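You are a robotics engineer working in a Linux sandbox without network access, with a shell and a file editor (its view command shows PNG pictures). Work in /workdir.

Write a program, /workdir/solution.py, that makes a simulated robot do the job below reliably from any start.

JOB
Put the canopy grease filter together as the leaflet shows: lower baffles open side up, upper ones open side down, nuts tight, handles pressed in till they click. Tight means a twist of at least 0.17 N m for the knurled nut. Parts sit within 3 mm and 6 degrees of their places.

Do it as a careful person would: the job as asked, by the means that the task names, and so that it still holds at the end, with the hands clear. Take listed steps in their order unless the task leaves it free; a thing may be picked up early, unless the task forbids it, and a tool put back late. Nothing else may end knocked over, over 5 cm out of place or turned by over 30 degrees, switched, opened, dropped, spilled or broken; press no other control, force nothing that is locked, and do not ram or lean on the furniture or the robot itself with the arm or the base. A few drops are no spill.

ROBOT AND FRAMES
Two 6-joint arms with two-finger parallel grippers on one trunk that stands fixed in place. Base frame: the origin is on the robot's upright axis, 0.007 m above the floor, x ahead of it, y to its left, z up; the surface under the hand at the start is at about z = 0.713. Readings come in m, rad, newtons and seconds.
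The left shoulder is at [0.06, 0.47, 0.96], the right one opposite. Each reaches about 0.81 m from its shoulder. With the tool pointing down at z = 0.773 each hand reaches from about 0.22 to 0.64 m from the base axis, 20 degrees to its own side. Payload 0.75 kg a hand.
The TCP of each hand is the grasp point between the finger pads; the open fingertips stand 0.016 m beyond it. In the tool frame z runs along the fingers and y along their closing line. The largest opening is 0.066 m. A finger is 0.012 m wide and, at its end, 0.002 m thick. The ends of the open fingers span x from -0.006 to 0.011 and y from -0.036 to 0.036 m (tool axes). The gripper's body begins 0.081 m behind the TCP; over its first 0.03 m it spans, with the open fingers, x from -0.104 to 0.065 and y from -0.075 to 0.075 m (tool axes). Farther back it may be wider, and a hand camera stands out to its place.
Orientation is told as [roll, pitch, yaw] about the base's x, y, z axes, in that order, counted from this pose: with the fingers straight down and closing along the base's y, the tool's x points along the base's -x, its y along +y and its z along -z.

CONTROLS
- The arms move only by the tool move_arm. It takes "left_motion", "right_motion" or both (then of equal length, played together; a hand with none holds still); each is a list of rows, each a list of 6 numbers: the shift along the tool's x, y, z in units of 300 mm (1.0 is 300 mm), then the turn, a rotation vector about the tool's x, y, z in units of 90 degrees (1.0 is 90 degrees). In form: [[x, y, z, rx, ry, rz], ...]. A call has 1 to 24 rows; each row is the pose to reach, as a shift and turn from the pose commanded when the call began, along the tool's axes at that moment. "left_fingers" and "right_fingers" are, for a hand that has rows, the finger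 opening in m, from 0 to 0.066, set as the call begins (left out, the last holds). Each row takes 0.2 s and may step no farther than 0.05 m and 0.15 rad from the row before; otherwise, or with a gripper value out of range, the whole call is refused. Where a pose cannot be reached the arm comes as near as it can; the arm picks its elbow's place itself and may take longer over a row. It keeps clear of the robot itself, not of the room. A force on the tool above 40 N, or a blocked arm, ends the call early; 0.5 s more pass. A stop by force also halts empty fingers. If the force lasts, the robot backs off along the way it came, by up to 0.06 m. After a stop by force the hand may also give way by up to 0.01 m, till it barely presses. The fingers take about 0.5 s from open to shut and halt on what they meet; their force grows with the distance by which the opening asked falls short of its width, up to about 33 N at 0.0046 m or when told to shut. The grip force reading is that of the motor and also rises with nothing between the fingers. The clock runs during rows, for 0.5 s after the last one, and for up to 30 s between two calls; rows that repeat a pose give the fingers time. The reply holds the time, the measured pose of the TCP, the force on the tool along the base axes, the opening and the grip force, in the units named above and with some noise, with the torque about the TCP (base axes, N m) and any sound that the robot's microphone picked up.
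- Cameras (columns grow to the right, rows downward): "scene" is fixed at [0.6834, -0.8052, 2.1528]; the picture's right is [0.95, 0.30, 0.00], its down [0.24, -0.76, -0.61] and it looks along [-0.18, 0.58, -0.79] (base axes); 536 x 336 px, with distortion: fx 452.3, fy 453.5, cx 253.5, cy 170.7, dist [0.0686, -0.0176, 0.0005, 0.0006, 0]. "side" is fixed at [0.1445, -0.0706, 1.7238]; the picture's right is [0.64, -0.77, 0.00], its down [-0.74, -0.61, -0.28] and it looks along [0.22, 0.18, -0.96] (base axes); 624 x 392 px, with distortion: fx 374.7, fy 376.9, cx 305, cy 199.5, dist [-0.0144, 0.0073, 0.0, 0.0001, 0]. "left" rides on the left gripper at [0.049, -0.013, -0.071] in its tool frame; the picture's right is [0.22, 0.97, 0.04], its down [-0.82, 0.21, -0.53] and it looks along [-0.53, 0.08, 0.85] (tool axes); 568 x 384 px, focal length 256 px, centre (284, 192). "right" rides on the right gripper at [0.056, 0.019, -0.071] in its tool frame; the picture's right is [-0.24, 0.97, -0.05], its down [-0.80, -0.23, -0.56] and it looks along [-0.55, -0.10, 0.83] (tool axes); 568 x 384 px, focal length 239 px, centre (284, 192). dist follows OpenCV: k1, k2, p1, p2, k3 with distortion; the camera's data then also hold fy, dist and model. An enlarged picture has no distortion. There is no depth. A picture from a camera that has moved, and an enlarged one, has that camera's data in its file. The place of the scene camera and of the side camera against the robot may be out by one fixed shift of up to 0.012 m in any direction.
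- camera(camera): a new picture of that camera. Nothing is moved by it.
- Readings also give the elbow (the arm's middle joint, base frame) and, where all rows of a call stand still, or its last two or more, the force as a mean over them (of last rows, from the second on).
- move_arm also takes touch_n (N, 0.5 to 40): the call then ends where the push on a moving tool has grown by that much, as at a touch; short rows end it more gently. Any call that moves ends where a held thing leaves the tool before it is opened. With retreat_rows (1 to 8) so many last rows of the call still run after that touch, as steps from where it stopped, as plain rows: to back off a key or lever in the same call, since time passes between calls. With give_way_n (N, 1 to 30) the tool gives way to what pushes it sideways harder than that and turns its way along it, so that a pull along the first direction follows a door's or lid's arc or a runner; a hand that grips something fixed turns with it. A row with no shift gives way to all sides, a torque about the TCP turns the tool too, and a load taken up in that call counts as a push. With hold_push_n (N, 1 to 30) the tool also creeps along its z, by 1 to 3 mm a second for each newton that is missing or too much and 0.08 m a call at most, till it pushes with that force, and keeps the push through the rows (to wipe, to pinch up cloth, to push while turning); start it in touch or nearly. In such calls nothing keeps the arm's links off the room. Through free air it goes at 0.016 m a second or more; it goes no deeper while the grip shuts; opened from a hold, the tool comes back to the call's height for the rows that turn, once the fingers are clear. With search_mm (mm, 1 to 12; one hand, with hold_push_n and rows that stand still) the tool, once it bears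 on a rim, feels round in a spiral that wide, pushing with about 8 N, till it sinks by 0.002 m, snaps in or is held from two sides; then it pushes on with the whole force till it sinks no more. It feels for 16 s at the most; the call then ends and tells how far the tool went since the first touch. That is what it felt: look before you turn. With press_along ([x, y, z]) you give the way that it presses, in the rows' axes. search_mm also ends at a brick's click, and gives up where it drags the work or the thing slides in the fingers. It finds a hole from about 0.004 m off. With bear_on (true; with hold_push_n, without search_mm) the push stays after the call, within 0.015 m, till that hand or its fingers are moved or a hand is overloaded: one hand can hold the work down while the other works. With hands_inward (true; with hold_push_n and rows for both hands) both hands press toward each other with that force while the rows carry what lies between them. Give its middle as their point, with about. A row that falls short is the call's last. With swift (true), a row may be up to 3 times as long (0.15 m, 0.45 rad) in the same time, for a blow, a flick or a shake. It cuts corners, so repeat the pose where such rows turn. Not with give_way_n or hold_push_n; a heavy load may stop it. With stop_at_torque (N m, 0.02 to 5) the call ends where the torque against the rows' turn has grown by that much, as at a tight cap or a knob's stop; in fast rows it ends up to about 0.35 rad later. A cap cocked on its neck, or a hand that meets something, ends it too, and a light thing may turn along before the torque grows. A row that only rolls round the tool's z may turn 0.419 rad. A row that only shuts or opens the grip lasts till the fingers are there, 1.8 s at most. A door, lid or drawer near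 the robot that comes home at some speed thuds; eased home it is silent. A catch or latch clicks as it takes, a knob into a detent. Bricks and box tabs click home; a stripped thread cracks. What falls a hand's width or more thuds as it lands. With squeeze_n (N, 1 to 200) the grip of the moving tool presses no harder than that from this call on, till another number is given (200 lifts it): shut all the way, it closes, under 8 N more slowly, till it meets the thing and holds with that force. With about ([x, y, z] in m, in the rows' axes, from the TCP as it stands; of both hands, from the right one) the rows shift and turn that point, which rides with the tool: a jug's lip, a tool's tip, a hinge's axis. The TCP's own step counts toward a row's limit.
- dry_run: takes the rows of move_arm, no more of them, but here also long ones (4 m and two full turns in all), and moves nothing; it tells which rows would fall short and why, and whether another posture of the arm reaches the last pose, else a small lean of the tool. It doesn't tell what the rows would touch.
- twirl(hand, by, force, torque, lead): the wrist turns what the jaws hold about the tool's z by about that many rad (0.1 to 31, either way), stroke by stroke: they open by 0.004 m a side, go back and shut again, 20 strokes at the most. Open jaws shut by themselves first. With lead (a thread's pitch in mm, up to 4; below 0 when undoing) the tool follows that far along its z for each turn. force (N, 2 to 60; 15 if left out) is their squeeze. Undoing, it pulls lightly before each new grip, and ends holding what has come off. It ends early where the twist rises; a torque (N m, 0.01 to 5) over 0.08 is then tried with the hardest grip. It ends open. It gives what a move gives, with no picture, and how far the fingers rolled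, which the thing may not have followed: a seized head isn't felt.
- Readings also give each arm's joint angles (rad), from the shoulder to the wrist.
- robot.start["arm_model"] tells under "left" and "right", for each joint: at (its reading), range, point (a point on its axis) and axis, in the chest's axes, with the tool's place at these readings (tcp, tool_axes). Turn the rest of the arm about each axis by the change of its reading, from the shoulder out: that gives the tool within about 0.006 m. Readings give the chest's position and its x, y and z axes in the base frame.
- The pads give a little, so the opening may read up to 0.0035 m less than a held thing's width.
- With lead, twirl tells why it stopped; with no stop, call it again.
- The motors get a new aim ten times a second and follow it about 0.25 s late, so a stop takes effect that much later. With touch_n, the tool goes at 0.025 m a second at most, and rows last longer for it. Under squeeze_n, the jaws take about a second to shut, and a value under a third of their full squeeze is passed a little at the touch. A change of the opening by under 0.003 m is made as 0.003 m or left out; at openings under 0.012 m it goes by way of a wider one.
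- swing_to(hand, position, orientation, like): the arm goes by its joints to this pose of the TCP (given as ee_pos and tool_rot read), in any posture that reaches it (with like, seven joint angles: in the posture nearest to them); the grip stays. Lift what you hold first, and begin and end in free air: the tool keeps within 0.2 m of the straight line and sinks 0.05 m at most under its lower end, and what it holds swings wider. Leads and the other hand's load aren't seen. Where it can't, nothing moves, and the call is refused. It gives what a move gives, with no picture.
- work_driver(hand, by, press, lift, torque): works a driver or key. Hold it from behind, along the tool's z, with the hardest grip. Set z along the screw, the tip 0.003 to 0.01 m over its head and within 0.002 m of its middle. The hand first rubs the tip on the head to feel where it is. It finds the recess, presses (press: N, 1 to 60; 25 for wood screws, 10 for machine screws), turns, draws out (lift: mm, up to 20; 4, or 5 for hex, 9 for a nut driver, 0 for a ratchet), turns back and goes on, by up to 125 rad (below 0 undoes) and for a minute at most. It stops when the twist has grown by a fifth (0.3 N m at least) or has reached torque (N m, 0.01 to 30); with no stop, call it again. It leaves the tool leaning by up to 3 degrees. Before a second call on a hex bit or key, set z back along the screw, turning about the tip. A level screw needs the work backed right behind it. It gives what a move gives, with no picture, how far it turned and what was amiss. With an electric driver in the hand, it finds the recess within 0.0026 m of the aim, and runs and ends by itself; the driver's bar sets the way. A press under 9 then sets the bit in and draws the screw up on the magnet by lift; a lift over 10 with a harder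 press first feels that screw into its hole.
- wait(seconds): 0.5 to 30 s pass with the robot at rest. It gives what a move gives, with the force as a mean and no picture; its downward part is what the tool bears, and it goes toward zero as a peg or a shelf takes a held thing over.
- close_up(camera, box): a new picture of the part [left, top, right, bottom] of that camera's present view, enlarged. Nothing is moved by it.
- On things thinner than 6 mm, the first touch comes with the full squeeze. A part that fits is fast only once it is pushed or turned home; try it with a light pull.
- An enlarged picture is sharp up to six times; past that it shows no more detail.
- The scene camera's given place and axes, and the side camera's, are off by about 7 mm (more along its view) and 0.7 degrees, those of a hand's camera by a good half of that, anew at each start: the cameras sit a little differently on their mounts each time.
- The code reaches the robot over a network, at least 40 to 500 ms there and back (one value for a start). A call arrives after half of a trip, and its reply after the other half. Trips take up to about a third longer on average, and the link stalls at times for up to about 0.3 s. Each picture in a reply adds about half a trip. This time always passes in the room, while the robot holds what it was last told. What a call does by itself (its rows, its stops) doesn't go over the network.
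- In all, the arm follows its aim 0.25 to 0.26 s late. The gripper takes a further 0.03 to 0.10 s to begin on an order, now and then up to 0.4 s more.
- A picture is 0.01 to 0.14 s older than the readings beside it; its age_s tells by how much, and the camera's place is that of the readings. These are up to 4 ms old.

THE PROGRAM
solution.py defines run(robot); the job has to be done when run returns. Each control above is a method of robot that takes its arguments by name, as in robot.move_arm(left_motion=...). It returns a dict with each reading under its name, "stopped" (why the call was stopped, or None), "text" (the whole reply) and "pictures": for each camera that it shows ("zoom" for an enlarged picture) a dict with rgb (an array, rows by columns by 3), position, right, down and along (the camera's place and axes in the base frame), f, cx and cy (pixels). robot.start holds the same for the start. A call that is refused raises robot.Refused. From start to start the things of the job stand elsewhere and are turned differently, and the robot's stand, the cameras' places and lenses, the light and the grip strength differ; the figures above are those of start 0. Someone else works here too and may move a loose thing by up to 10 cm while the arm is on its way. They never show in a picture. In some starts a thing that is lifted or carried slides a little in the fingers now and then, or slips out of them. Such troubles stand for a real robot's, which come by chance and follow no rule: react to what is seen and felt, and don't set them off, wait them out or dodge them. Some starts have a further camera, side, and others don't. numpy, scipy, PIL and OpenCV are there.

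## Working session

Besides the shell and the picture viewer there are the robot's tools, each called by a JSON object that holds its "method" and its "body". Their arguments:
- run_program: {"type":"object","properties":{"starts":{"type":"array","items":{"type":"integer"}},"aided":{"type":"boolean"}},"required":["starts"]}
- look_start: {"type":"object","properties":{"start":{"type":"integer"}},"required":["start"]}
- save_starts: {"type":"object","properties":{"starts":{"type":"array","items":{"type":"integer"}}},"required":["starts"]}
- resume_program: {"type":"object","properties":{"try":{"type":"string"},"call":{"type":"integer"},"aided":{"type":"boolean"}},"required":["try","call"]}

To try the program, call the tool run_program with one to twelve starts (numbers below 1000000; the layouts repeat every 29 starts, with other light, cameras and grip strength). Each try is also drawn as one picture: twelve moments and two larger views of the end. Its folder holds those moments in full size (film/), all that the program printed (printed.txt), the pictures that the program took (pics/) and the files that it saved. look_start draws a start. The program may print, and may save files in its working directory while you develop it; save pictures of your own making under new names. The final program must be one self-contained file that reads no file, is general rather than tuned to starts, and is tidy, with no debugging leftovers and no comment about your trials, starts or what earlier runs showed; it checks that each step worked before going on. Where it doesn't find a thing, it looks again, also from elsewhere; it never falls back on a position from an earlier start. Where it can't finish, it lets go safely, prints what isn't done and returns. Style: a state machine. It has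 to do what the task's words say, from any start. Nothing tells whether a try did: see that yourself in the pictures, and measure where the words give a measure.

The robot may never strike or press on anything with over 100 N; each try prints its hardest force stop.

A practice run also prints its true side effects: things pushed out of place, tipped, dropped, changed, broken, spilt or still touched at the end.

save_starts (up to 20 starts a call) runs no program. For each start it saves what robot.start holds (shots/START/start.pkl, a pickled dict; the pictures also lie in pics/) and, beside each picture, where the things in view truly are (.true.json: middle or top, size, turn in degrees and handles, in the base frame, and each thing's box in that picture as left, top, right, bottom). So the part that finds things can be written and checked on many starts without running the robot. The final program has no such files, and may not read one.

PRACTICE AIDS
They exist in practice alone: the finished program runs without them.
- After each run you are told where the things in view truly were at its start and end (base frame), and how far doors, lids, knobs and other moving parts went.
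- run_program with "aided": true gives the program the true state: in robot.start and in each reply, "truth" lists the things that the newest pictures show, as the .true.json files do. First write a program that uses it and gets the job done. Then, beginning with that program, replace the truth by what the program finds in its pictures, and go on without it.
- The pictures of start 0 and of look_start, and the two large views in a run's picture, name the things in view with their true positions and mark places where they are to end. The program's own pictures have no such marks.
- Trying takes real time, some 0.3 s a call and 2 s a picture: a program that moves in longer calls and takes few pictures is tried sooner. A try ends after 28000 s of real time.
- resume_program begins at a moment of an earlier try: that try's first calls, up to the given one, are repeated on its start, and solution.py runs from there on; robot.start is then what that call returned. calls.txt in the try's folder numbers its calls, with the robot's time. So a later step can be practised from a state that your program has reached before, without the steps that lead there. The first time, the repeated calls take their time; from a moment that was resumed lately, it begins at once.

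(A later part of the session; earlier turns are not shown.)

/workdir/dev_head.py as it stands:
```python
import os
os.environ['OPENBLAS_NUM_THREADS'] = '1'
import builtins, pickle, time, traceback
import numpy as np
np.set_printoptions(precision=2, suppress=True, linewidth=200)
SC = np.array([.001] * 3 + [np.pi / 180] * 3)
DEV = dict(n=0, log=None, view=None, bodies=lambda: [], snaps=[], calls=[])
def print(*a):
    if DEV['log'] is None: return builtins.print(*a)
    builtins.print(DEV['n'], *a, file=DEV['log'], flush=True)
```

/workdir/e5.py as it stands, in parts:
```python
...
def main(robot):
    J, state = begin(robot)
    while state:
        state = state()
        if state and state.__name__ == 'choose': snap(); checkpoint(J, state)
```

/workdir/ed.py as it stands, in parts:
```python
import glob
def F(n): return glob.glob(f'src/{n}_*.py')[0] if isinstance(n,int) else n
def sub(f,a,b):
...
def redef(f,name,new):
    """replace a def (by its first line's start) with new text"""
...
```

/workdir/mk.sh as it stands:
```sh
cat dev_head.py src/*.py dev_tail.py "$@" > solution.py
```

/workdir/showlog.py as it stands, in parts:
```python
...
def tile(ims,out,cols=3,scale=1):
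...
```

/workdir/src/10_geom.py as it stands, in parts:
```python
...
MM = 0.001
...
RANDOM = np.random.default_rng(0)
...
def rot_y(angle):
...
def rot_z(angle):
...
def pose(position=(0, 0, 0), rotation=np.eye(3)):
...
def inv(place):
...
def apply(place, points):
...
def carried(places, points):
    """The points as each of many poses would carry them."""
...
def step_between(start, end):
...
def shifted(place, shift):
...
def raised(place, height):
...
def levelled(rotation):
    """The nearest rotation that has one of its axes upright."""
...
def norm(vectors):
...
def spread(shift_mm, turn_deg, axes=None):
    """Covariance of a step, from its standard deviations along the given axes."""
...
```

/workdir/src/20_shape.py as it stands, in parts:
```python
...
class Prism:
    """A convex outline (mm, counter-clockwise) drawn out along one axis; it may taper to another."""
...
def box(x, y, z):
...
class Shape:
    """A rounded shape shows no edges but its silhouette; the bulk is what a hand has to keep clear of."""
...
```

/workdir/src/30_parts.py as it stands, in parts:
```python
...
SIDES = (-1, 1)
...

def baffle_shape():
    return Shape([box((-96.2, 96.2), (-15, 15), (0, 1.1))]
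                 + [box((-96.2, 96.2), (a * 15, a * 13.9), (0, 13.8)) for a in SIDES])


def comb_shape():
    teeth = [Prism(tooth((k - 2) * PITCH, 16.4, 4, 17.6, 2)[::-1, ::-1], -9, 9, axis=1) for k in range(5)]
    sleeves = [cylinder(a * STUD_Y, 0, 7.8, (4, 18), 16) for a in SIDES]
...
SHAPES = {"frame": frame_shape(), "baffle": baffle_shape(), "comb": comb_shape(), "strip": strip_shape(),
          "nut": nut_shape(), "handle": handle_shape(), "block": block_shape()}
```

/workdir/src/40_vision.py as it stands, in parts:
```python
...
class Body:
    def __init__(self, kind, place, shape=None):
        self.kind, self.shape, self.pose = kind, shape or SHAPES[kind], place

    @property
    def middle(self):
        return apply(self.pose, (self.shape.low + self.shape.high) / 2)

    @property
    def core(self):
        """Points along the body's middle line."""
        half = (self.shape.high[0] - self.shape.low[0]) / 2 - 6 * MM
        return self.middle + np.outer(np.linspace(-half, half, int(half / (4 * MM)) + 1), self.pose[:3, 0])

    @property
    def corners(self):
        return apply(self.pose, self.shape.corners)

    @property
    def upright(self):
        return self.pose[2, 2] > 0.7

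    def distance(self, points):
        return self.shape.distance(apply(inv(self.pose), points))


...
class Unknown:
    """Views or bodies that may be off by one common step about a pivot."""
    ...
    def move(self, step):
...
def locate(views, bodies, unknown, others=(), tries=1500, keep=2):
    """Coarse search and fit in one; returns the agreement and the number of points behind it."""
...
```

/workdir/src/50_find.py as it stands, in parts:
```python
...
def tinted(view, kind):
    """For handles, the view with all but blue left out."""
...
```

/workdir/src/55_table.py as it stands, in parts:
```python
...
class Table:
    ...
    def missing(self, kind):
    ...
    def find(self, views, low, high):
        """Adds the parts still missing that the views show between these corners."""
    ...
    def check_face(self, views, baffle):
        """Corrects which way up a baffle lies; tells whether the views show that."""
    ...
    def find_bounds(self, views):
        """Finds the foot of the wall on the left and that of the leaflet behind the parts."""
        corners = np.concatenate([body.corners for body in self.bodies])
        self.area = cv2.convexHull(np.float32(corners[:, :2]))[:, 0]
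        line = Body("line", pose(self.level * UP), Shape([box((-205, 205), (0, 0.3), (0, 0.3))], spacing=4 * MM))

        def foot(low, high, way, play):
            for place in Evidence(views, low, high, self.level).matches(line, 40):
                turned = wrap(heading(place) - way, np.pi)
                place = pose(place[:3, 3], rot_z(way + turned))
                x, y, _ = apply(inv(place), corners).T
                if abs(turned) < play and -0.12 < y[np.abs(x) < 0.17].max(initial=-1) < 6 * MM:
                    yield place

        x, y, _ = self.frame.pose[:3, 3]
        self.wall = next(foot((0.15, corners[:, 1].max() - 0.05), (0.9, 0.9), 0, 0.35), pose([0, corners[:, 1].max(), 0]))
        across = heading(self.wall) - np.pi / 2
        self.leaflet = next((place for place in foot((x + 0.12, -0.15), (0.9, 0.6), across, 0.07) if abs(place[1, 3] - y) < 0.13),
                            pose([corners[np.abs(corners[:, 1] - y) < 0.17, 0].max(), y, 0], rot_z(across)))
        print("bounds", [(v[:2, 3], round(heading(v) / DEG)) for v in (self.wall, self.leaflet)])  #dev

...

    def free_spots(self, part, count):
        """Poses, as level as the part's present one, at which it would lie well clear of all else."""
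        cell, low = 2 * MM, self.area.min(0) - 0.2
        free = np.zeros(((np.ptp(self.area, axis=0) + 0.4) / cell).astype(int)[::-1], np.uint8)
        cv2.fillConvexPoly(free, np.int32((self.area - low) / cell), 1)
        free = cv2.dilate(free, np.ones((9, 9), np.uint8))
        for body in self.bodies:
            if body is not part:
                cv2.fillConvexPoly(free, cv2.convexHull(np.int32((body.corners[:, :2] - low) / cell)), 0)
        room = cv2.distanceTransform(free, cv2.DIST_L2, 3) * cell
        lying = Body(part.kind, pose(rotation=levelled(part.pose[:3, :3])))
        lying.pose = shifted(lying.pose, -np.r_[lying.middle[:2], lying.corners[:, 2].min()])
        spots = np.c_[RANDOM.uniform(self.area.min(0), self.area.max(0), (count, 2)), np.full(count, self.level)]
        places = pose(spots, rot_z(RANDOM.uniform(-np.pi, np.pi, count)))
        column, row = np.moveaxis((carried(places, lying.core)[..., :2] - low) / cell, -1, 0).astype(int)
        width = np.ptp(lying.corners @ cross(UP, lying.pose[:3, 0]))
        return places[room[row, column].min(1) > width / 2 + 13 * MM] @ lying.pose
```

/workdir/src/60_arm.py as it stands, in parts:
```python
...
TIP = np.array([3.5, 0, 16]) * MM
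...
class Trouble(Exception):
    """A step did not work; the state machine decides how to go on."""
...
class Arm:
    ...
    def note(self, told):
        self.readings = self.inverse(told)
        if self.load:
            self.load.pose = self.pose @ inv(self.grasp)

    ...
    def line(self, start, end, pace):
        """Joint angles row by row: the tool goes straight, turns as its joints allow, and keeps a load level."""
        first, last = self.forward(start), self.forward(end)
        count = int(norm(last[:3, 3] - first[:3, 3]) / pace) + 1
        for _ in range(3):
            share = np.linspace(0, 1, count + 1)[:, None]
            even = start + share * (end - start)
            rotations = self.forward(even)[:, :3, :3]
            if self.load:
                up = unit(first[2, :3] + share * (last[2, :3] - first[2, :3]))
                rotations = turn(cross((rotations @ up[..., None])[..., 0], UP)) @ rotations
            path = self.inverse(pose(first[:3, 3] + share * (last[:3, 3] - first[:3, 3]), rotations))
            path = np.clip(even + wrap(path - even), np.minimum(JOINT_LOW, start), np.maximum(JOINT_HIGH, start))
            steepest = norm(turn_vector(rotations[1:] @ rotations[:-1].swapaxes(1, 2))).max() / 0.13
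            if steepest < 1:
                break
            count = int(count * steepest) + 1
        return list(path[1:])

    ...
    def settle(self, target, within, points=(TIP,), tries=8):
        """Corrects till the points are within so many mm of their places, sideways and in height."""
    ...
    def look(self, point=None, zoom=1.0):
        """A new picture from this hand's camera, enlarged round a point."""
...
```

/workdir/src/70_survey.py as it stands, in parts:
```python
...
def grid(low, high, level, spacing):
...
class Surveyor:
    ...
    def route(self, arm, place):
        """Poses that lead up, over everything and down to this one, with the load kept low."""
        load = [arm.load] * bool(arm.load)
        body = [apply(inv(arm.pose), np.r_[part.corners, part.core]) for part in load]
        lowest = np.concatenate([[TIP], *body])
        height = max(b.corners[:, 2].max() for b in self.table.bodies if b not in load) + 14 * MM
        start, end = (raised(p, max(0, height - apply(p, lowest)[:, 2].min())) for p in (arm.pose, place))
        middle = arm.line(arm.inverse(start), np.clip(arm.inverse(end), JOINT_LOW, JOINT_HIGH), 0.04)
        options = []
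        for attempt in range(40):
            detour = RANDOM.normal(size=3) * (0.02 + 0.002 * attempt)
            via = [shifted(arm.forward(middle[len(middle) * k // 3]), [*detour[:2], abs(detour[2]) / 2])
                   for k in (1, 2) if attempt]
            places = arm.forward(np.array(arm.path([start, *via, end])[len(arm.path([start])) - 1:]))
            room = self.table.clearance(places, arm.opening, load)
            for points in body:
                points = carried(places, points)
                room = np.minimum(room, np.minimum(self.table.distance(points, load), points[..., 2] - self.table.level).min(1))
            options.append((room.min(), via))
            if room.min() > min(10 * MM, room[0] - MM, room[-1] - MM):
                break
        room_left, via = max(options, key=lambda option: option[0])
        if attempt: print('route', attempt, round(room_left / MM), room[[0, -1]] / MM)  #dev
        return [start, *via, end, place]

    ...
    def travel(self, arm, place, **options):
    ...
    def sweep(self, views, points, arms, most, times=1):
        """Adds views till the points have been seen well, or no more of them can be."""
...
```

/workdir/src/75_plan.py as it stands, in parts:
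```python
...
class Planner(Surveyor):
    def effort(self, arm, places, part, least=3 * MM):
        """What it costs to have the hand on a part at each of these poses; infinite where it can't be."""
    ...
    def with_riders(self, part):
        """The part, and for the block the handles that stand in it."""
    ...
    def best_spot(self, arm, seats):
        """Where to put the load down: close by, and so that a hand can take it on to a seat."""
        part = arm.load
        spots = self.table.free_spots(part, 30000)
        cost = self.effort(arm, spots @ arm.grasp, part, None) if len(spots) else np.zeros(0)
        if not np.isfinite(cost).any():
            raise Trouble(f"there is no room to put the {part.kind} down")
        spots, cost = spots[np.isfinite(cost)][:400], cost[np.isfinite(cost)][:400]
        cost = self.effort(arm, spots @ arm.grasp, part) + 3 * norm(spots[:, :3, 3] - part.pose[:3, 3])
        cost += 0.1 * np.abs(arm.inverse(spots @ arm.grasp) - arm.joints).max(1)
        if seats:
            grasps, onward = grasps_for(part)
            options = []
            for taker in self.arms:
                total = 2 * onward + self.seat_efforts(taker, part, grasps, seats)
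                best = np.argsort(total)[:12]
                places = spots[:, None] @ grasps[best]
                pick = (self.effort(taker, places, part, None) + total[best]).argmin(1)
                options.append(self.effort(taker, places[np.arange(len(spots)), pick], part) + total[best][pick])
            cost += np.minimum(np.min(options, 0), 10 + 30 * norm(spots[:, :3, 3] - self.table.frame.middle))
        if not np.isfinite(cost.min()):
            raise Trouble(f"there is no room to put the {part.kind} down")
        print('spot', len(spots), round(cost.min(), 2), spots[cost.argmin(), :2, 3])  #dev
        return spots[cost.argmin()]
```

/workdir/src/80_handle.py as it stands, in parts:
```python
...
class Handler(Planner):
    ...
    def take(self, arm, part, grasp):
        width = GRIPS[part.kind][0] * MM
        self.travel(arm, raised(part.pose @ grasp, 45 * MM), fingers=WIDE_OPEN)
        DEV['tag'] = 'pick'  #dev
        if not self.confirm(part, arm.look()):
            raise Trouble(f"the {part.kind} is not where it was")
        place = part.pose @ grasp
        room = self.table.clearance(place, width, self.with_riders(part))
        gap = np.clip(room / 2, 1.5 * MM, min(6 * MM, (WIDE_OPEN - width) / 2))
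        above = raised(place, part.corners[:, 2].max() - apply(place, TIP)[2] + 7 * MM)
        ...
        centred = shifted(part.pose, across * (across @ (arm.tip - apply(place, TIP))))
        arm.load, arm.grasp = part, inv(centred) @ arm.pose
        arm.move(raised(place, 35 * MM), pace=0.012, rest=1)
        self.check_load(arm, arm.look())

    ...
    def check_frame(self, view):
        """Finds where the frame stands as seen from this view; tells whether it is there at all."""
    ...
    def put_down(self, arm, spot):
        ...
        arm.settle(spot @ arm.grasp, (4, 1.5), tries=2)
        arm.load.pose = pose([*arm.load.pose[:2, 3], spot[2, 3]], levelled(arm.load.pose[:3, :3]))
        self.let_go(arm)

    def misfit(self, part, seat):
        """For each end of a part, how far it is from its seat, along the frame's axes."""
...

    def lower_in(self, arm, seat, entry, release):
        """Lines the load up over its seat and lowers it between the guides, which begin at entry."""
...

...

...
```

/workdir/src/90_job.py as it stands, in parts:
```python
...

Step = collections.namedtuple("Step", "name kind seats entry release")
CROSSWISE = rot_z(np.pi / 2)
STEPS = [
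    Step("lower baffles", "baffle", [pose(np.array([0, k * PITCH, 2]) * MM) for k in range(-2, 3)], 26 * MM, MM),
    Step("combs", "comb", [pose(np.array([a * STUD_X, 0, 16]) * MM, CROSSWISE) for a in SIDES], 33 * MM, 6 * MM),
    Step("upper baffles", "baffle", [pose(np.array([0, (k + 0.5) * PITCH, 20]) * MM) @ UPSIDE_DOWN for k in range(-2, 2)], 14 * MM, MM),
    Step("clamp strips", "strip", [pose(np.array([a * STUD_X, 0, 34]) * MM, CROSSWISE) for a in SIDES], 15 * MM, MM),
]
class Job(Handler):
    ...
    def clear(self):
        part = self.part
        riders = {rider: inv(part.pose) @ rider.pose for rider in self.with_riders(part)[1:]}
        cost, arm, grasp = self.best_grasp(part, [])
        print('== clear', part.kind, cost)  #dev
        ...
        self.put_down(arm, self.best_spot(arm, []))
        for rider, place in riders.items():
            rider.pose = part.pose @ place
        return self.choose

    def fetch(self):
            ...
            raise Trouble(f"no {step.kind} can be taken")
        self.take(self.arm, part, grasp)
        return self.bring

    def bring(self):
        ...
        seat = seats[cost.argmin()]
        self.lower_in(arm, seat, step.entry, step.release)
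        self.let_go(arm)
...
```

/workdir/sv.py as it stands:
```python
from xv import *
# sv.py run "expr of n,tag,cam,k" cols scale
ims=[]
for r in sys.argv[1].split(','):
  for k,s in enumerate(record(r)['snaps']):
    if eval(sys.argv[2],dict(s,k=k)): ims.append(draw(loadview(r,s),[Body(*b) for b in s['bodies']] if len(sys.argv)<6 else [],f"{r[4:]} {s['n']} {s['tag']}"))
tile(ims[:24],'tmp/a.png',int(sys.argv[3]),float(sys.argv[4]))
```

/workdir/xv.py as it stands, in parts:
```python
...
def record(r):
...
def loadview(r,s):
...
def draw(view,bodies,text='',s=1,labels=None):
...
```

```bash
cd /workdir && tail -n +10 runs/014_start0/log.txt | cut -c1-170 | head -75; tail -n +10 runs/014_start10/log.txt | head -6;  tail -n +10 runs/014_start5/log.txt | head -5
```

```text
62 bounds [(array([0.53, 0.66]), 1), (array([0.61, 0.22]), -89)]
62 == clear nut 0.0
65 confirm nut 0.91 [ 0.71 -0.49  0.23 -0.04  0.02 -0.04]
70 take left nut room 15.8 (1, array([1.75, 2.1 ])) (1, array([1.05, 1.02])) w 22.4 32.8 [ 0.31 -0.75 -1.04 -0.08 -0.25 -0.08]
72 load 0.83 113 [-1.18  0.    0.88  0.71  1.03 -0.06]
72 spot 400 0.81 [0.43 0.39]
77 == fetch lower baffles 1.39 left [ 0.34 -0.04] [0.  0.  3.8] [-0.47  0.   -0.88]
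79 confirm baffle 0.82 [ 4.24  1.45 -0.05  0.05 -0.4  -0.18]
86 take left baffle room 15.8 (3, array([1.89, 2.75])) (1, array([0.67, 0.79])) w 29.4 32.8 [-0.83  0.23  0.9  -0.29  0.13 -0.02]
88 load 0.88 264 [ 0.4  -0.23  1.68 -0.85 -0.49  0.25]
90 load 0.88 266 [ 0.06 -0.05 -0.03 -0.1   0.09 -0.  ]
90 frame 0.79 361 [-0.11  0.51 -0.08 -0.12  0.1  -0.08]
98 lower (7, array([0.67, 0.96])) [ 0.09  0.52  5.06  0.1  -0.47  3.43]
99 load 0.91 265 [ 0.68  0.1   0.08  0.2  -0.09 -0.  ]
99    in [-0.26  0.33  5.1  -0.25 -0.38  3.75]
101 load 0.88 261 [ 0.12 -0.04 -0.04 -0.2   0.12 -0.05]
101 frame 0.77 334 [-1.73  1.52 -0.08 -0.08  0.11 -0.4 ]
106 lower (4, array([0.77, 0.96])) [ 0.34 -0.86  2.67  0.34 -1.43  2.29]
107 load 0.91 262 [ 0.34  0.04  0.07  0.2  -0.1   0.05]
107    in [-0.11 -0.88  2.82 -0.11 -1.59  2.78]
109 == fetch lower baffles 1.07 left [0.3  0.01] [0.  0.  8.8] [ 0.  0. -1.]
111 confirm baffle 0.87 [-0.5  -1.68  0.49  0.04 -0.02  0.36]
115 take left baffle room 12.4 (1, array([0.81, 2.33])) (0, array([0.8 , 0.25])) w 29.0 32.8 [-0.46 -1.32 -0.05 -0.06 -0.06 -0.02]
117 load 0.84 360 [ 0.65 -0.11 -0.49 -0.81  0.26 -0.05]
119 load 0.86 356 [-0.25  0.05  0.08  0.16 -0.2   0.01]
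119 frame 0.82 632 [ 0.21 -0.86  0.37  0.32  0.02  0.07]
127 lower (7, array([0.97, 0.01])) [ 1.38 -1.56 13.71  1.38 -1.69 13.4 ]
128 load 0.84 398 [-1.84 -0.01  0.66 -0.01  7.52 -0.02]
128    in [ 2.4  -1.38 27.21  4.13 -1.34  1.48]
130 load 0.77 279 [-1.01 -0.13  2.33 -0.67 -1.42 -0.01]
130 frame 0.81 656 [ 0.67 -0.28  0.55  0.35  0.04  0.1 ]
139 lower (7, array([0.6 , 2.13])) [ 3.2  -6.19 23.84  3.22 -6.48 21.54]
140 load 0.76 286 [-1.05  0.   -0.05  0.38  1.22  0.15]
140    in [ 4.46 -5.8  26.08  4.57 -6.69 19.55]
142 load 0.87 400 [-0.01  0.12  1.14  0.27 -0.51  0.06]
142 frame 0.79 653 [ 0.16 -0.13  0.49  0.37  0.03 -0.09]
147 lower (4, array([0.39, 1.18])) [-0.75  0.53  4.06 -0.75  0.43  4.57]
148 load 0.87 395 [ 1.89 -0.01 -2.75  0.08  0.05 -0.13]
148    in [-2.73  0.39  1.51 -2.73  0.86  1.83]
150 == fetch lower baffles 5.0 right [ 0.34 -0.2 ] [0.  0.  3.8] [ 0.  0. -1.]
154 confirm baffle 0.76 [ 1.42  1.05 -0.3   0.64 -0.08  0.21]
161 take right baffle room 13.0 (3, array([2.56, 0.66])) (1, array([0.02, 0.46])) w 29.0 32.8 [ 0.21  0.46  0.48  0.26 -0.11  0.16]
163 load 0.79 342 [ 2.08 -1.16 -1.96 -4.13  0.12  0.04]
163 spot 94 0.81 [ 0.32 -0.01]
170 == fetch lower baffles 0.12 left [ 0.32 -0.01] [0.  0.  3.8] [ 0.  0. -1.]
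175 confirm baffle 0.78 [ 2.8  -2.5  -1.25 -0.65 -0.09 -0.02]
180 take left baffle room 14.8 (1, array([1.06, 2.44])) (1, array([0.5 , 0.93])) w 29.0 32.9 [ 0.7  -0.42 -1.03 -0.09 -0.03 -0.11]
182 load 0.89 362 [-0.96  0.21  0.    0.9   0.49  0.03]
184 load 0.85 366 [-0.26  0.07 -0.15  0.23 -0.12 -0.04]
184 frame 0.68 747 [-1.28 -0.11  0.27  0.03 -0.23 -0.28]
189 lower (4, array([0.56, 0.25])) [-0.59  2.04 -0.09 -0.59  1.45  0.17]
190 load 0.92 363 [-0.54 -0.18  0.41 -0.45 -0.08  0.13]
190    in [-0.59  1.9   0.37 -0.58  1.15  1.14]
192 == fetch lower baffles 5.26 right [ 0.36 -0.15] [0.  0.  3.8] [ 0.  0. -1.]
196 confirm baffle 0.84 [-1.4   1.34 -0.16 -0.17 -0.09  0.19]
201 take right baffle room 8.6 (1, array([0.53, 1.51])) (1, array([2.05, 0.52])) w 29.0 33.1 [-0.86  1.79  0.42  0.24  0.16  0.14]
203 load 0.83 319 [-0.61 -0.75 -1.76 -3.89 -0.63  0.24]
203 spot 111 0.54 [ 0.32 -0.  ]
210 == fetch lower baffles 0.03 left [ 0.32 -0.  ] [0.  0.  3.8] [ 0.  0. -1.]
214 confirm baffle 0.58 [ 0.51 -0.67 -1.62 -0.86  0.17 -0.17]
219 take left baffle room 12.9 (2, array([1.95, 1.14])) (0, array([1.46, 0.64])) w 29.0 33.2 [-0.2  -1.28  0.23  0.12 -0.13 -0.12]
221 load 0.86 365 [-1.64 -0.14  0.13 -0.6  -0.29  0.02]
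223 load 0.79 366 [-0.27 -0.04  0.15 -0.22  0.3  -0.08]
223 frame 0.67 1010 [-0.94  1.48  0.48  0.14 -0.11  0.3 ]
232 lower (7, array([1.55, 0.79])) [ 1.65 -1.43 11.72  1.64 -2.64 12.94]
233 load 0.88 333 [-1.54  0.13 -0.11  0.36 -7.23 -0.  ]
233    in [ 0.82 -1.14 -0.37 -0.85 -2.52 24.9 ]
235 load 0.85 328 [ 1.99 -0.06 -0.5   0.12 -1.49  0.11]
235 frame 0.59 1001 [-0.23 -1.53  0.39  0.3  -0.1  -0.12]
239 lower (3, array([0.71, 0.59])) [ 1.35 -0.06 11.85  1.35 -0.66 12.48]
240 load 0.87 296 [-0.93  0.08 -0.08 -0.18 -7.56 -0.07]
240    in [ 0.87 -0.16 -0.27 -0.84 -1.13 25.29]
242 load 0.86 294 [-0.31 -0.07 -0.25 -0.24 -0.02 -0.15]
242 frame 0.66 890 [ 0.41  1.22  0.63 -0.16 -0.4   0.12]
248 lower (5, array([0.91, 1.61])) [ 1.2  -0.82 12.31  1.19 -1.7  13.25]
63 == fetch lower baffles 0.13 left [0.39 0.01] [0.  0.  3.8] [-0.17  0.   -0.98]
66 confirm baffle 0.84 [ 1.89 -1.25  0.33 -0.26 -0.02 -0.14]
74 take left baffle room 12.5 (3, array([1.6 , 2.64])) (2, array([0.81, 0.98])) w 29.2 33.3 [-0.4   0.93 -0.98  0.13  0.02 -0.03]
75   < move_arm stopped in row 4 (left hand): the held thing left the tool; the commanded pose is now the measured one []
75 Traceback (most recent call last):
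  File "solution.py", line 1635, in run
62 == clear block 0.05555555555555555
64 confirm block 0.94 [ 0.04 -0.26  0.54  0.04  0.02 -0.18]
71 take left block room 11.6 (1, array([1.62, 3.26])) (2, array([0.56, 2.25])) w 59.49999999999999 28.0 [-0.58  0.89 -2.08  0.24  0.12 -0.06]
73 load 0.56 183 [-0.25 -0.68 -1.79 -0.2  -3.35  0.62]
73 Traceback (most recent call last):
```

View /workdir/runs/014_start0/film.png

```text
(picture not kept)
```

```bash
cd /workdir && python sv.py 014_start0 "n in (163,182,233,214)" 2 1.2
```

```text
(no output)
```

View /workdir/tmp/a.png

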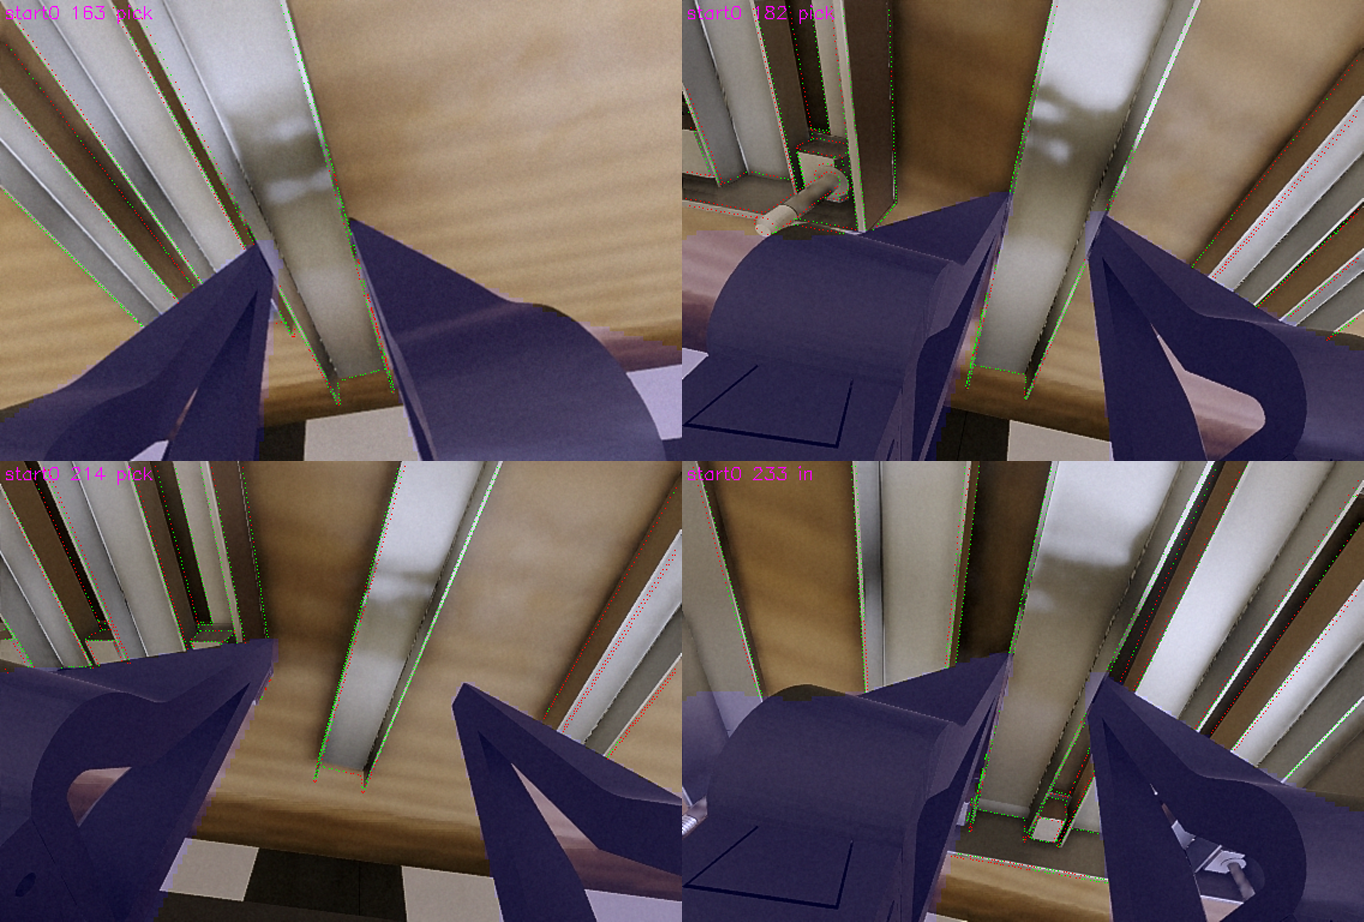

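```bash
cd /workdir && python - <<'EOF'
from ed import *
redef(30,'baffle_shape','''
def baffle_shape():
    bend = np.array([(12.8, 0), (13.9, 0.3), (14.7, 1.1), (15, 2.2), (13.9, 2.2), (12.8, 1.1)])
    return Shape([box((-96.2, 96.2), (-12.8, 12.8), (0, 1.1))]
                 + [Prism(bend[::a] * [a, 1], -96.2, 96.2, axis=0, smooth=True) for a in SIDES]
                 + [box((-96.2, 96.2), (a * 15, a * 13.9), (2.2, 13.8)) for a in SIDES])
''')
redef(55,'free_spots','''
    def free_spots(self, part, count):
        """Poses at which the part, on the same face as now, would lie clear of all else; and by how much."""
        cell, low = 2 * MM, self.area.min(0) - 0.2
        free = np.zeros(((np.ptp(self.area, axis=0) + 0.4) / cell).astype(int)[::-1], np.uint8)
        cv2.fillConvexPoly(free, np.int32((self.area - low) / cell), 1)
        for body in self.bodies:
            if body is not part and body not in part.riders:
                cv2.fillConvexPoly(free, cv2.convexHull(np.int32((body.corners[:, :2] - low) / cell)), 0)
        lying = Body(part.kind, pose(rotation=levelled(part.pose[:3, :3])))
        lying.pose = shifted(lying.pose, -np.r_[lying.middle[:2], lying.corners[:, 2].min()])
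        spots = np.c_[RANDOM.uniform(self.area.min(0), self.area.max(0), (count, 2)), np.full(count, self.level)]
        places = pose(spots, rot_z(RANDOM.uniform(-np.pi, np.pi, count)))
        distances = cv2.distanceTransform(free, cv2.DIST_L2, 3) * cell
        for points in (lying.corners, lying.skin):
            column, row = np.moveaxis((carried(places, points)[..., :2] - low) / cell, -1, 0).astype(int)
            room = distances[row, column].min(1)
            places, room = places[room > 5 * MM], room[room > 5 * MM]
        return places @ lying.pose, room
''')
sub(55,'''        self.area = cv2.convexHull(np.float32(corners[:, :2]))[:, 0]
''','')
sub(55,'''        print("bounds"''','''        corners = np.r_[corners, apply(self.leaflet, [(-0.35, -0.005, 0), (0.35, -0.005, 0)])]
        self.area = cv2.convexHull(np.float32(corners[:, :2]))[:, 0]
        print("bounds"''')
sub(40,'''shape or SHAPES[kind], place
''','''shape or SHAPES[kind], place
        self.riders = {}

    def move_to(self, place):
        self.pose = place
        for rider, seat in self.riders.items():
            rider.pose = place @ seat
''')
sub(40,'''    @property
    def upright(self):''','''    @property
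    def skin(self):
        """Points along the long edges of the box round the body."""
        return np.concatenate(np.linspace(self.corners[:4], self.corners[4:], len(self.core) + 1))

    @property
    def upright(self):''')
sub(60,'self.load.pose = self.pose @ inv(self.grasp)','self.load.move_to(self.pose @ inv(self.grasp))')
sub(70,'''        load = [arm.load] * bool(arm.load)
        body = [apply(inv(arm.pose), np.r_[part.corners, part.core]) for part in load]''','''        load = [arm.load, *arm.load.riders] if arm.load else []
        body = [apply(inv(arm.pose), part.skin) for part in load]''')
sub(75,'''        spots = self.table.free_spots(part, 30000)
''','''        spots, room = self.table.free_spots(part, 40000)
''')
sub(75,'''        spots, cost = spots[np.isfinite(cost)][:400], cost[np.isfinite(cost)][:400]
        cost = self.effort(arm, spots @ arm.grasp, part) + 3 * norm(spots[:, :3, 3] - part.pose[:3, 3])
        cost += 0.1''','''        spots, room = spots[np.isfinite(cost)][:400], room[np.isfinite(cost)][:400]
        cost = self.effort(arm, spots @ arm.grasp, part) + 3 * norm(spots[:, :3, 3] - part.pose[:3, 3])
        cost += 2 * np.maximum(0, 1 - room / (18 * MM)) + 0.1''')
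sub(80,'''        arm.load, arm.grasp = part, inv(centred) @ arm.pose
''','''        part.riders = {rider: inv(part.pose) @ rider.pose for rider in self.with_riders(part)[1:]}
        arm.load, arm.grasp = part, inv(centred) @ arm.pose
''')
sub(80,'arm.load.pose = pose([*arm.load.pose[:2, 3], spot[2, 3]], levelled(arm.load.pose[:3, :3]))','arm.load.move_to(pose([*arm.load.pose[:2, 3], spot[2, 3]], levelled(arm.load.pose[:3, :3])))')
redef(80,'check_load','''
    def check_load(self, arm, view):
        """Finds how the part sits in the fingers: as before, unless the view clearly shows that it slid."""
        part, before, results = arm.load, arm.grasp, []
        for handicap, doubt in ((0, spread([1, 0.3, 0.4], [0.5, 0.4, 0.3], arm.pose[:3, :3])),
                                (0.06, spread([3, 0.4, 2.5], [3, 4, 1], arm.pose[:3, :3]))):
            part.pose = arm.pose @ inv(before)
            share, _ = locate([tinted(view, part.kind)], [part], Unknown(part, doubt, arm.tip), part.riders, 800)
            results.append((share - handicap, part.pose))
            if share > 0.85:
                break
        share, place = max(results, key=lambda result: result[0])
        part.move_to(place)
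        arm.grasp = inv(place) @ arm.pose
        print('load', np.array([r[0] for r in results]), _, step_between(np.eye(4), before @ inv(arm.grasp)) / SC)  #dev
        if share < 0.35:
            raise Trouble(f"the {part.kind} does not show in the fingers")
''')
redef(80,'lower_in','''
    def way_in(self, arm, seat, step):
        """Poses of the load in the frame, from over the guides down to where it is let go."""
        if step.kind != "baffle":
            return [raised(seat, step.entry + 3 * MM), raised(seat, step.release)]
        ways = []
        for end in SIDES:
            hinge = pose([end * arm.load.shape.high[0], 0, apply(seat, arm.load.shape.corners)[:, 2].min()])
            low, high = step.entry / 4, step.entry + 7 * MM
            slope = (high - low) / (2 * arm.load.shape.high[0])
            stages = [(5, step.entry + 5 * MM, slope), (5, low, slope), (-2, low, slope), (-3.5, low, 0), (0, step.release, 0)]
            ways.append([hinge @ pose([-end * back * MM, 0, height], rot_y(end * tilt)) @ inv(hinge) @ seat
                         for back, height, tilt in stages])
        return min(ways, key=lambda way: self.effort(arm, self.table.frame.pose @ way[2:3] @ arm.grasp, arm.load, 0)[0])

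    def lower_in(self, arm, seat, step):
        """Lines the load up over its seat and lowers it between the guides."""
        part, frame = arm.load, self.table.frame
        way = self.way_in(arm, seat, step)
        self.travel(arm, frame.pose @ raised(way[0], 6 * MM) @ arm.grasp)
        for _ in range(6):
            DEV['tag'] = 'over'  #dev
            view = arm.look()
            self.check_load(arm, view)
            if not self.check_frame(view):
                raise Trouble("the frame is not where it was")
            first, *rest = frame.pose @ way @ arm.grasp
            arm.settle(first, (step.play, 1.5), apply(inv(arm.pose), part.core[[0, -1]]))
            arm.move(*rest, pace=0.003, rest=1)
            print('lower', DEV['settle'], self.misfit(part, seat).ravel() / MM)  #dev
            DEV['tag'] = 'in'  #dev
            self.check_load(arm, arm.look())
            print('   in', self.misfit(part, seat).ravel() / MM)  #dev
            if self.misfit(part, seat)[:, 2].max() < step.release + 5 * MM:
                return
            arm.move(raised(arm.pose, step.entry), frame.pose @ raised(way[0], 6 * MM) @ arm.grasp, pace=0.008, rest=1)
        raise Trouble(f"the {part.kind} does not go in")
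''')
sub(90,'self.lower_in(arm, seat, step.entry, step.release)','self.lower_in(arm, seat, step)')
sub(90,'"name kind seats entry release"','"name kind seats entry release play"')
sub(90,'26 * MM, MM)','26 * MM, 2 * MM, 1.3)')
sub(90,'33 * MM, 6 * MM)','33 * MM, 6 * MM, 0.8)')
sub(90,'14 * MM, MM)','14 * MM, 0, 1.3)')
sub(90,'15 * MM, MM)','15 * MM, MM, 0.7)')
sub(90,'''        part = self.part
        riders = {rider: inv(part.pose) @ rider.pose for rider in self.with_riders(part)[1:]}
''','''        part = self.part
''')
sub(90,'''        for rider, place in riders.items():
            rider.pose = part.pose @ place
''','')
sub(90,'''        self.take(self.arm, part, grasp)
''','''        self.part = part
        self.take(self.arm, part, grasp)
''')
open(F(90),'a').write('''
    def recover(self):
        table, part = self.table, self.part
        for arm in self.arms:
            if arm.load and "left the tool" in str(arm.reply["stopped"]):
                arm.load = None
            if arm.load:
                self.put_down(arm, self.best_spot(arm, []))
        table.parts.remove(part)
        views = []
        for reach in (0.08, 0.16, 0.25):
            self.sweep(views, grid(part.middle[:2] - reach, part.middle[:2] + reach, table.level, 0.03), self.arms, 3, 2)
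            table.find(views, part.middle[:2] - reach - 0.15, part.middle[:2] + reach + 0.15)
            if not table.missing(part.kind):
                if part.kind == "baffle":
                    table.check_face(views, table.parts[-1])
                return self.choose
        return None
''')
sub('e5.py','''        state = state()
''','''        try: state = state()
        except Trouble as t:
            print('!! TROUBLE', t); builtins.print(DEV['n'], t); state = J.recover; DEV['troubles'] = DEV.get('troubles', 0) + 1
            if DEV['troubles'] > 4: break
''')
sub(60,'''        count = int(norm(last[:3, 3] - first[:3, 3]) / pace) + 1
''','''        points = apply(inv(self.grasp), self.load.shape.corners) if self.load else [TIP]
        count = int(norm(apply(last, points) - apply(first, points)).max() / pace) + 1
''')
EOF
sh mk.sh e5.py; python -c "import solution"
```

```text
(no output)
```

{"method": "run_program", "body": {"starts": [0,3,5,10,13,7]}}

```text
start 0: the program ran to its end; ended at 525 s after 339 calls; force stops 0; side effects: none; picture: runs/015_start0/film.png
truly, at the start (base frame, m): 
truly, at the end (base frame, m): 
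 ~~~~~^^
  File "solution.py", line 1616, in fetch
    cost, self.arm, grasp, part = min(((*self.best_grasp(part, seats), part) for part in parts), key=lambda option: option[0])
                                  ~~~^^^^^^^^^^^^^^^^^^^^^^^^^^^^^^^^^^^^^^^^^^^^^^^^^^^^^^^^^^^^^^^^^^^^^^^^^^^^^^^^^^^^^^^^^
ValueError: min() iterable argument is empty

calls 339 real 493 cpu 19

start 3: the program ran to its end; ended at 901 s after 607 calls; force stops 3, the hardest at 46 N; side effects: gf bar1 is still touched; picture: runs/015_start3/film.png
truly, at the start (base frame, m): 
truly, at the end (base frame, m): filter frame middle [0.362, 0.192, 0.74], turned -91.0 degrees; baffle middle [0.361, 0.144, 0.725], turned -91.0 degrees; baffle middle [0.362, 0.192, 0.725], turned -91.0 degrees; baffle middle [0.359, 0.095, 0.725], turned -91.0 degrees; baffle middle [0.364, 0.24, 0.725], turned -92.0 degrees; baffle middle [0.365, 0.288, 0.725], turned -91.0 degrees; baffle middle [0.365, 0.263, 0.744], turned 89.0 degrees; baffle middle [0.363, 0.215, 0.744], turned 88.0 degrees; baffle middle [0.361, 0.119, 0.744], turned 89.0 degrees; baffle middle [0.361, 0.168, 0.744], turned 89.0 degrees; spacer comb middle [0.447, 0.189, 0.741], turned 89.0 degrees; clamp bar middle [0.37, 0.396, 0.732], turned -6.0 degrees; spacer comb middle [0.278, 0.193, 0.741], turned -91.0 degrees; clamp bar middle [0.447, 0.191, 0.755], turned -91.0 degrees; filter handle middle [0.511, 0.185, 0.736], turned 92.0 degrees; filter handle middle [0.547, 0.187, 0.736], turned 92.0 degrees
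342 the left arm was stopped: stopped in row 10 (left hand): the force on the tool passed its limit at 46 N (the readings are from after the stop); the commanded pose is now the measured one
477 the frame is not where it was
554 the frame is not where it was
602 the left arm was stopped: stopped in row 7 (left hand): the force on the tool passed its limit at 40 N (the readings are from after the stop); the commanded pose is now the measured one
607 the left arm was stopped: stopped in row 2 (left hand): the force on the tool passed its limit at 40 N (the readings are from after the stop); the commanded pose is now the measured one
calls 607 real 969 cpu 27

start 5: the program ran to its end; ended at 779 s after 490 calls; force stops 0; side effects: none; picture: runs/015_start5/film.png
truly, at the start (base frame, m): 
truly, at the end (base frame, m): filter frame middle [0.473, 0.21, 0.755], turned -89.0 degrees; baffle middle [0.475, 0.161, 0.74], turned -89.0 degrees; baffle middle [0.471, 0.257, 0.74], turned -88.0 degrees; baffle middle [0.472, 0.305, 0.74], turned -89.0 degrees; baffle middle [0.476, 0.113, 0.74], turned -89.0 degrees; baffle middle [0.474, 0.21, 0.74], turned 92.0 degrees; baffle middle [0.472, 0.281, 0.759], turned 91.0 degrees; baffle middle [0.473, 0.233, 0.759], turned 92.0 degrees; baffle middle [0.475, 0.137, 0.759], turned -89.0 degrees; baffle middle [0.473, 0.185, 0.759], turned -89.0 degrees; spacer comb middle [0.389, 0.207, 0.757], turned -89.0 degrees; clamp bar middle [0.388, 0.207, 0.77], turned -89.0 degrees; spacer comb middle [0.558, 0.211, 0.757], turned -89.0 degrees; clamp bar middle [0.684, 0.468, 0.733], turned -93.0 degrees; filter handle middle [0.627, 0.194, 0.735], turned 173.0 degrees; filter handle middle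 [0.641, 0.294, 0.755], turned 170.0 degrees
441 the frame is not where it was
461 the frame is not where it was
490 no strip can be taken
recent call last):
  File "solution.py", line 1686, in run
    try: main(Proxy(robot))
         ~~~~^^^^^^^^^^^^^^
  File "solution.py", line 1717, in main
    try: state = state()
                 ~~~~~^^
  File "solution.py", line 1647, in recover
    table.parts.remove(part)
    ~~~~~~~~~~~~~~~~~~^^^^^^
ValueError: list.remove(x): x not in list

calls 490 real 803 cpu 22

start 10: the program ran to its end; ended at 878 s after 552 calls; force stops 0; side effects: none; picture: runs/015_start10/film.png
truly, at the start (base frame, m): 
truly, at the end (base frame, m): filter frame middle [0.435, 0.185, 0.747], turned -97.0 degrees; baffle middle [0.43, 0.137, 0.732], turned -97.0 degrees; baffle middle [0.442, 0.232, 0.732], turned 83.0 degrees; baffle middle [0.448, 0.28, 0.732], turned -98.0 degrees; baffle middle [0.423, 0.089, 0.732], turned -97.0 degrees; baffle middle [0.436, 0.184, 0.732], turned 83.0 degrees; baffle middle [0.445, 0.256, 0.751], turned 83.0 degrees; baffle middle [0.433, 0.16, 0.751], turned 83.0 degrees; baffle middle [0.439, 0.207, 0.751], turned 83.0 degrees; baffle middle [0.426, 0.112, 0.751], turned 83.0 degrees; spacer comb middle [0.519, 0.173, 0.749], turned -97.0 degrees; clamp bar middle [0.519, 0.174, 0.762], turned -97.0 degrees; spacer comb middle [0.35, 0.195, 0.749], turned -97.0 degrees; clamp bar middle [0.35, 0.195, 0.762], turned -97.0 degrees; filter handle middle [0.578, 0.192, 0.744], turned 94.0 degrees; filter handle middle [0.614, 0.195, 0.744], turned 94.0 degrees
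262 the right arm was stopped: stopped in row 5 (right hand): the held thing left the tool; the commanded pose is now the measured one
336 the comb does not go in
calls 552 real 941 cpu 25

start 13: the program ran to its end; ended at 339 s after 203 calls; force stops 0; side effects: none; picture: runs/015_start13/film.png
truly, at the start (base frame, m): 
truly, at the end (base frame, m): 
191 the left arm was stopped: stopped in row 17 (left hand): the held thing left the tool; the commanded pose is now the measured one
 ~~~~~^^
  File "solution.py", line 1616, in fetch
    cost, self.arm, grasp, part = min(((*self.best_grasp(part, seats), part) for part in parts), key=lambda option: option[0])
                                  ~~~^^^^^^^^^^^^^^^^^^^^^^^^^^^^^^^^^^^^^^^^^^^^^^^^^^^^^^^^^^^^^^^^^^^^^^^^^^^^^^^^^^^^^^^^^
ValueError: min() iterable argument is empty

calls 203 real 289 cpu 14

start 7: the program ran to its end; ended at 793 s after 549 calls; force stops 0; side effects: gf bar1 is still touched; picture: runs/015_start7/film.png
truly, at the start (base frame, m): 
truly, at the end (base frame, m): filter frame middle [0.391, 0.169, 0.753], turned -92.0 degrees; baffle middle [0.39, 0.12, 0.738], turned -92.0 degrees; baffle middle [0.393, 0.216, 0.738], turned 88.0 degrees; baffle middle [0.393, 0.264, 0.738], turned -92.0 degrees; baffle middle [0.388, 0.072, 0.738], turned 88.0 degrees; baffle middle [0.392, 0.169, 0.738], turned -92.0 degrees; baffle middle [0.392, 0.191, 0.757], turned 88.0 degrees; baffle middle [0.394, 0.24, 0.757], turned 88.0 degrees; baffle middle [0.389, 0.095, 0.757], turned 88.0 degrees; baffle middle [0.391, 0.143, 0.757], turned 88.0 degrees; spacer comb middle [0.305, 0.171, 0.755], turned -92.0 degrees; clamp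 bar middle [0.477, 0.165, 0.791], turned -92.0 degrees; spacer comb middle [0.476, 0.165, 0.755], turned -92.0 degrees; clamp bar middle [0.344, 0.382, 0.731], turned -147.0 degrees; filter handle middle [0.62, 0.43, 0.733], turned -93.0 degrees; filter handle middle [0.571, 0.15, 0.75], turned 60.0 degrees
328 the baffle does not go in
424 the frame is not where it was
495 the strip does not go in
513 the left arm was stopped: stopped in row 4 (left hand): the held thing left the tool; the commanded pose is now the measured one
549 the frame is not where it was
calls 549 real 884 cpu 27
```

```bash
cd /workdir && cat > lg.sh <<'EOF'
# lg.sh run from to
awk -v a=$2 -v b=$3 '$1+0>=a && $1+0<=b' runs/$1/log.txt | cut -c1-${4:-150}
EOF
sh lg.sh 015_start3 330 345; echo; sh lg.sh 015_start3 470 477; echo; sh lg.sh 015_start3 590 607; echo; grep -h -E "flip|TROUBLE" runs/015_start{0,13}/log.txt; grep -E "lower \(|  in |fetch" runs/015_start10/log.txt | awk '$1>270 && $1<400' | cut -c1-110
```

```text
330 load [0.71 0.64] 260 [ 0.07  0.06 -0.02  0.13 -0.19  0.04]
330 frame 0.68 1353 [ 0.39 -0.1  -0.7  -0.01 -0.32  0.02]
336 lower (5, array([0.25, 1.2 ])) [ 2.29 -3.77 20.58  4.53 -3.69 26.85]
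337 load [0.66 0.65] 260 [-0.32  0.02  0.78 -0.15  0.18 -0.14]
337    in [ 2.82 -3.61 22.11  4.32 -3.57 26.7 ]
339 load [0.69 0.64] 265 [-0.17 -0.01  0.56 -0.06  0.05 -0.02]
339 frame 0.68 1340 [ 1.87 -1.19 -0.88 -0.11 -0.31  0.45]
342   < move_arm stopped in row 10 (left hand): the force on the tool passed its limit at 46 N (the readings are from after the stop); the commanded p
342 !! TROUBLE the left arm was stopped: stopped in row 10 (left hand): the force on the tool passed its limit at 46 N (the readings are from after th
342 spot 321 0.81 [0.35 0.01]

473 take left strip room 15.8 (1, array([1.31, 1.36])) (1, array([1.11, 0.24])) w 17.3 33.1 [ 1.55 -0.65  0.23  0.07 -0.19 -0.  ]
475 load [0.86] 147 [ 0.26  0.22  0.05  0.33 -0.07  0.1 ]
477 load [0.79 0.77] 144 [-0.03 -0.15  0.27 -0.03  0.2   0.11]
477 frame 0.42 890 [-1.84 -1.25  2.67  0.2  -0.02 -0.22]
477 !! TROUBLE the frame is not where it was
477 spot 400 0.75 [0.42 0.42]

591 load [0.77 0.71] 155 [-0.07 -0.08  0.2  -0.04 -0.3   0.17]
591 frame 0.5 1131 [-0.73  1.47  1.81 -0.11  0.27 -0.46]
595 lower (3, array([0.86, 0.98])) [ 2.51 -1.7   9.39  1.43 -1.7  10.96]
596 load [0.29 0.69] 127 [-0.98 -0.12  5.36 -3.7   0.6   0.05]
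596    in [ 2.41 -0.43 16.44  1.6  -0.42 14.58]
598 load [0.75 0.7 ] 129 [-0.09 -0.08  0.13 -0.17  0.01  0.  ]
598 frame 0.53 1145 [ 0.15 -0.11  1.59 -0.02  0.32 -0.16]
602   < move_arm stopped in row 7 (left hand): the force on the tool passed its limit at 40 N (the readings are from after the stop); the commanded po
602 !! TROUBLE the left arm was stopped: stopped in row 7 (left hand): the force on the tool passed its limit at 40 N (the readings are from after the
602 spot 400 0.78 [0.37 0.4 ]
607   < move_arm stopped in row 2 (left hand): the force on the tool passed its limit at 40 N (the readings are from after the stop); the commanded po
607 !! TROUBLE the left arm was stopped: stopped in row 2 (left hand): the force on the tool passed its limit at 40 N (the readings are from after the

64 flip [ 0.5  -0.05  0.72] [0.14 0.12 0.03 0.03 0.16]
191 !! TROUBLE the left arm was stopped: stopped in row 17 (left hand): the held thing left the tool; the commanded pose is now the measured one
282 == fetch combs 3.21 left [ 0.33 -0.1 ] [ 0.  0. 12.] [ 0.34 -0.   -0.94]
297 lower (3, array([0.35, 0.46])) [ 1.15 -1.53  8.06  3.13 -1.52  9.51]
298    in [ 1.21 -1.11 11.29  1.81 -1.1   8.74]
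304 lower (3, array([0.41, 0.09])) [ 7.76 -8.02 23.56 11.49 -7.88 31.29]
305    in [ 6.92 -7.21 35.21 10.71 -7.18 34.35]
310 lower (2, array([0.93, 0.37])) [-0.51  0.13  6.37 -0.92  0.13  7.18]
311    in [-0.86  0.04 13.69 -0.67  0.39 -0.1 ]
318 lower (4, array([0.6 , 0.08])) [ 4.55 -4.62 21.15  5.62 -4.54 27.8 ]
319    in [ 3.88 -4.89 24.18  5.66 -4.88 25.79]
325 lower (3, array([0.93, 0.05])) [ 9.96 -8.43 23.4   9.19 -8.29 31.87]
326    in [ 8.24 -7.82 34.67  9.76 -7.82 34.44]
334 lower (5, array([1.04, 1.07])) [ 7.89 -7.59 23.65  9.61 -7.48 31.47]
335    in [ 7.68 -7.46 34.99  9.01 -7.46 34.1 ]
350 == fetch combs 3.5 left [ 0.34 -0.11] [ 0.  0. 12.] [-0.34  0.   -0.94]
373 lower (7, array([1.46, 0.28])) [ 6.2  -3.41 27.17  4.77 -3.5  20.59]
374    in [ 5.25 -3.08 25.26  3.89 -3.08 23.42]
378 lower (1, array([0.37, 1.1 ])) [ 0.36  0.53  5.38 -0.53  0.52  5.16]
379    in [-0.1   0.07  4.92 -0.77  0.07  5.58]
381 == fetch upper baffles 0.82 left [0.39 0.39] [ 0.  0. 10.] [0. 0. 1.]
395 lower (3, array([1.01, 0.58])) [0.57 0.36 1.67 0.57 0.26 1.99]
396    in [-0.01  0.98  1.56 -0.01  0.63  1.89]
398 == fetch upper baffles 1.19 left [0.37 0.55] [0. 0. 5.] [0. 0. 1.]
```

```bash
cd /workdir && cat > sv.py <<'EOF'
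from xv import *
# sv.py cols scale run:n,n,.. run:a-b[:tag] ... [x]
ims=[]
for a in sys.argv[3:]:
  if a=='x': continue
  r,ns,*tag=a.split(':');r=r.replace('/','_start')
  for s in record(r)['snaps']:
    if any((int(n.split('-')[0])<=s['n']<=int(n.split('-')[-1])) for n in ns.split(',')) and (not tag or s['tag'] in tag): ims.append(draw(loadview(r,s),[Body(*b) for b in s['bodies']] if 'x' not in sys.argv else [],f"{r[4:]} {s['n']} {s['tag']}"))
tile(ims[:24],'tmp/a.png',int(sys.argv[1]),float(sys.argv[2]))
EOF
python sv.py 3 0.85 015/3:477,554 015/5:441,64-74 015/13:192-203 015/10:325-336:in
```

```text
(no output)
```

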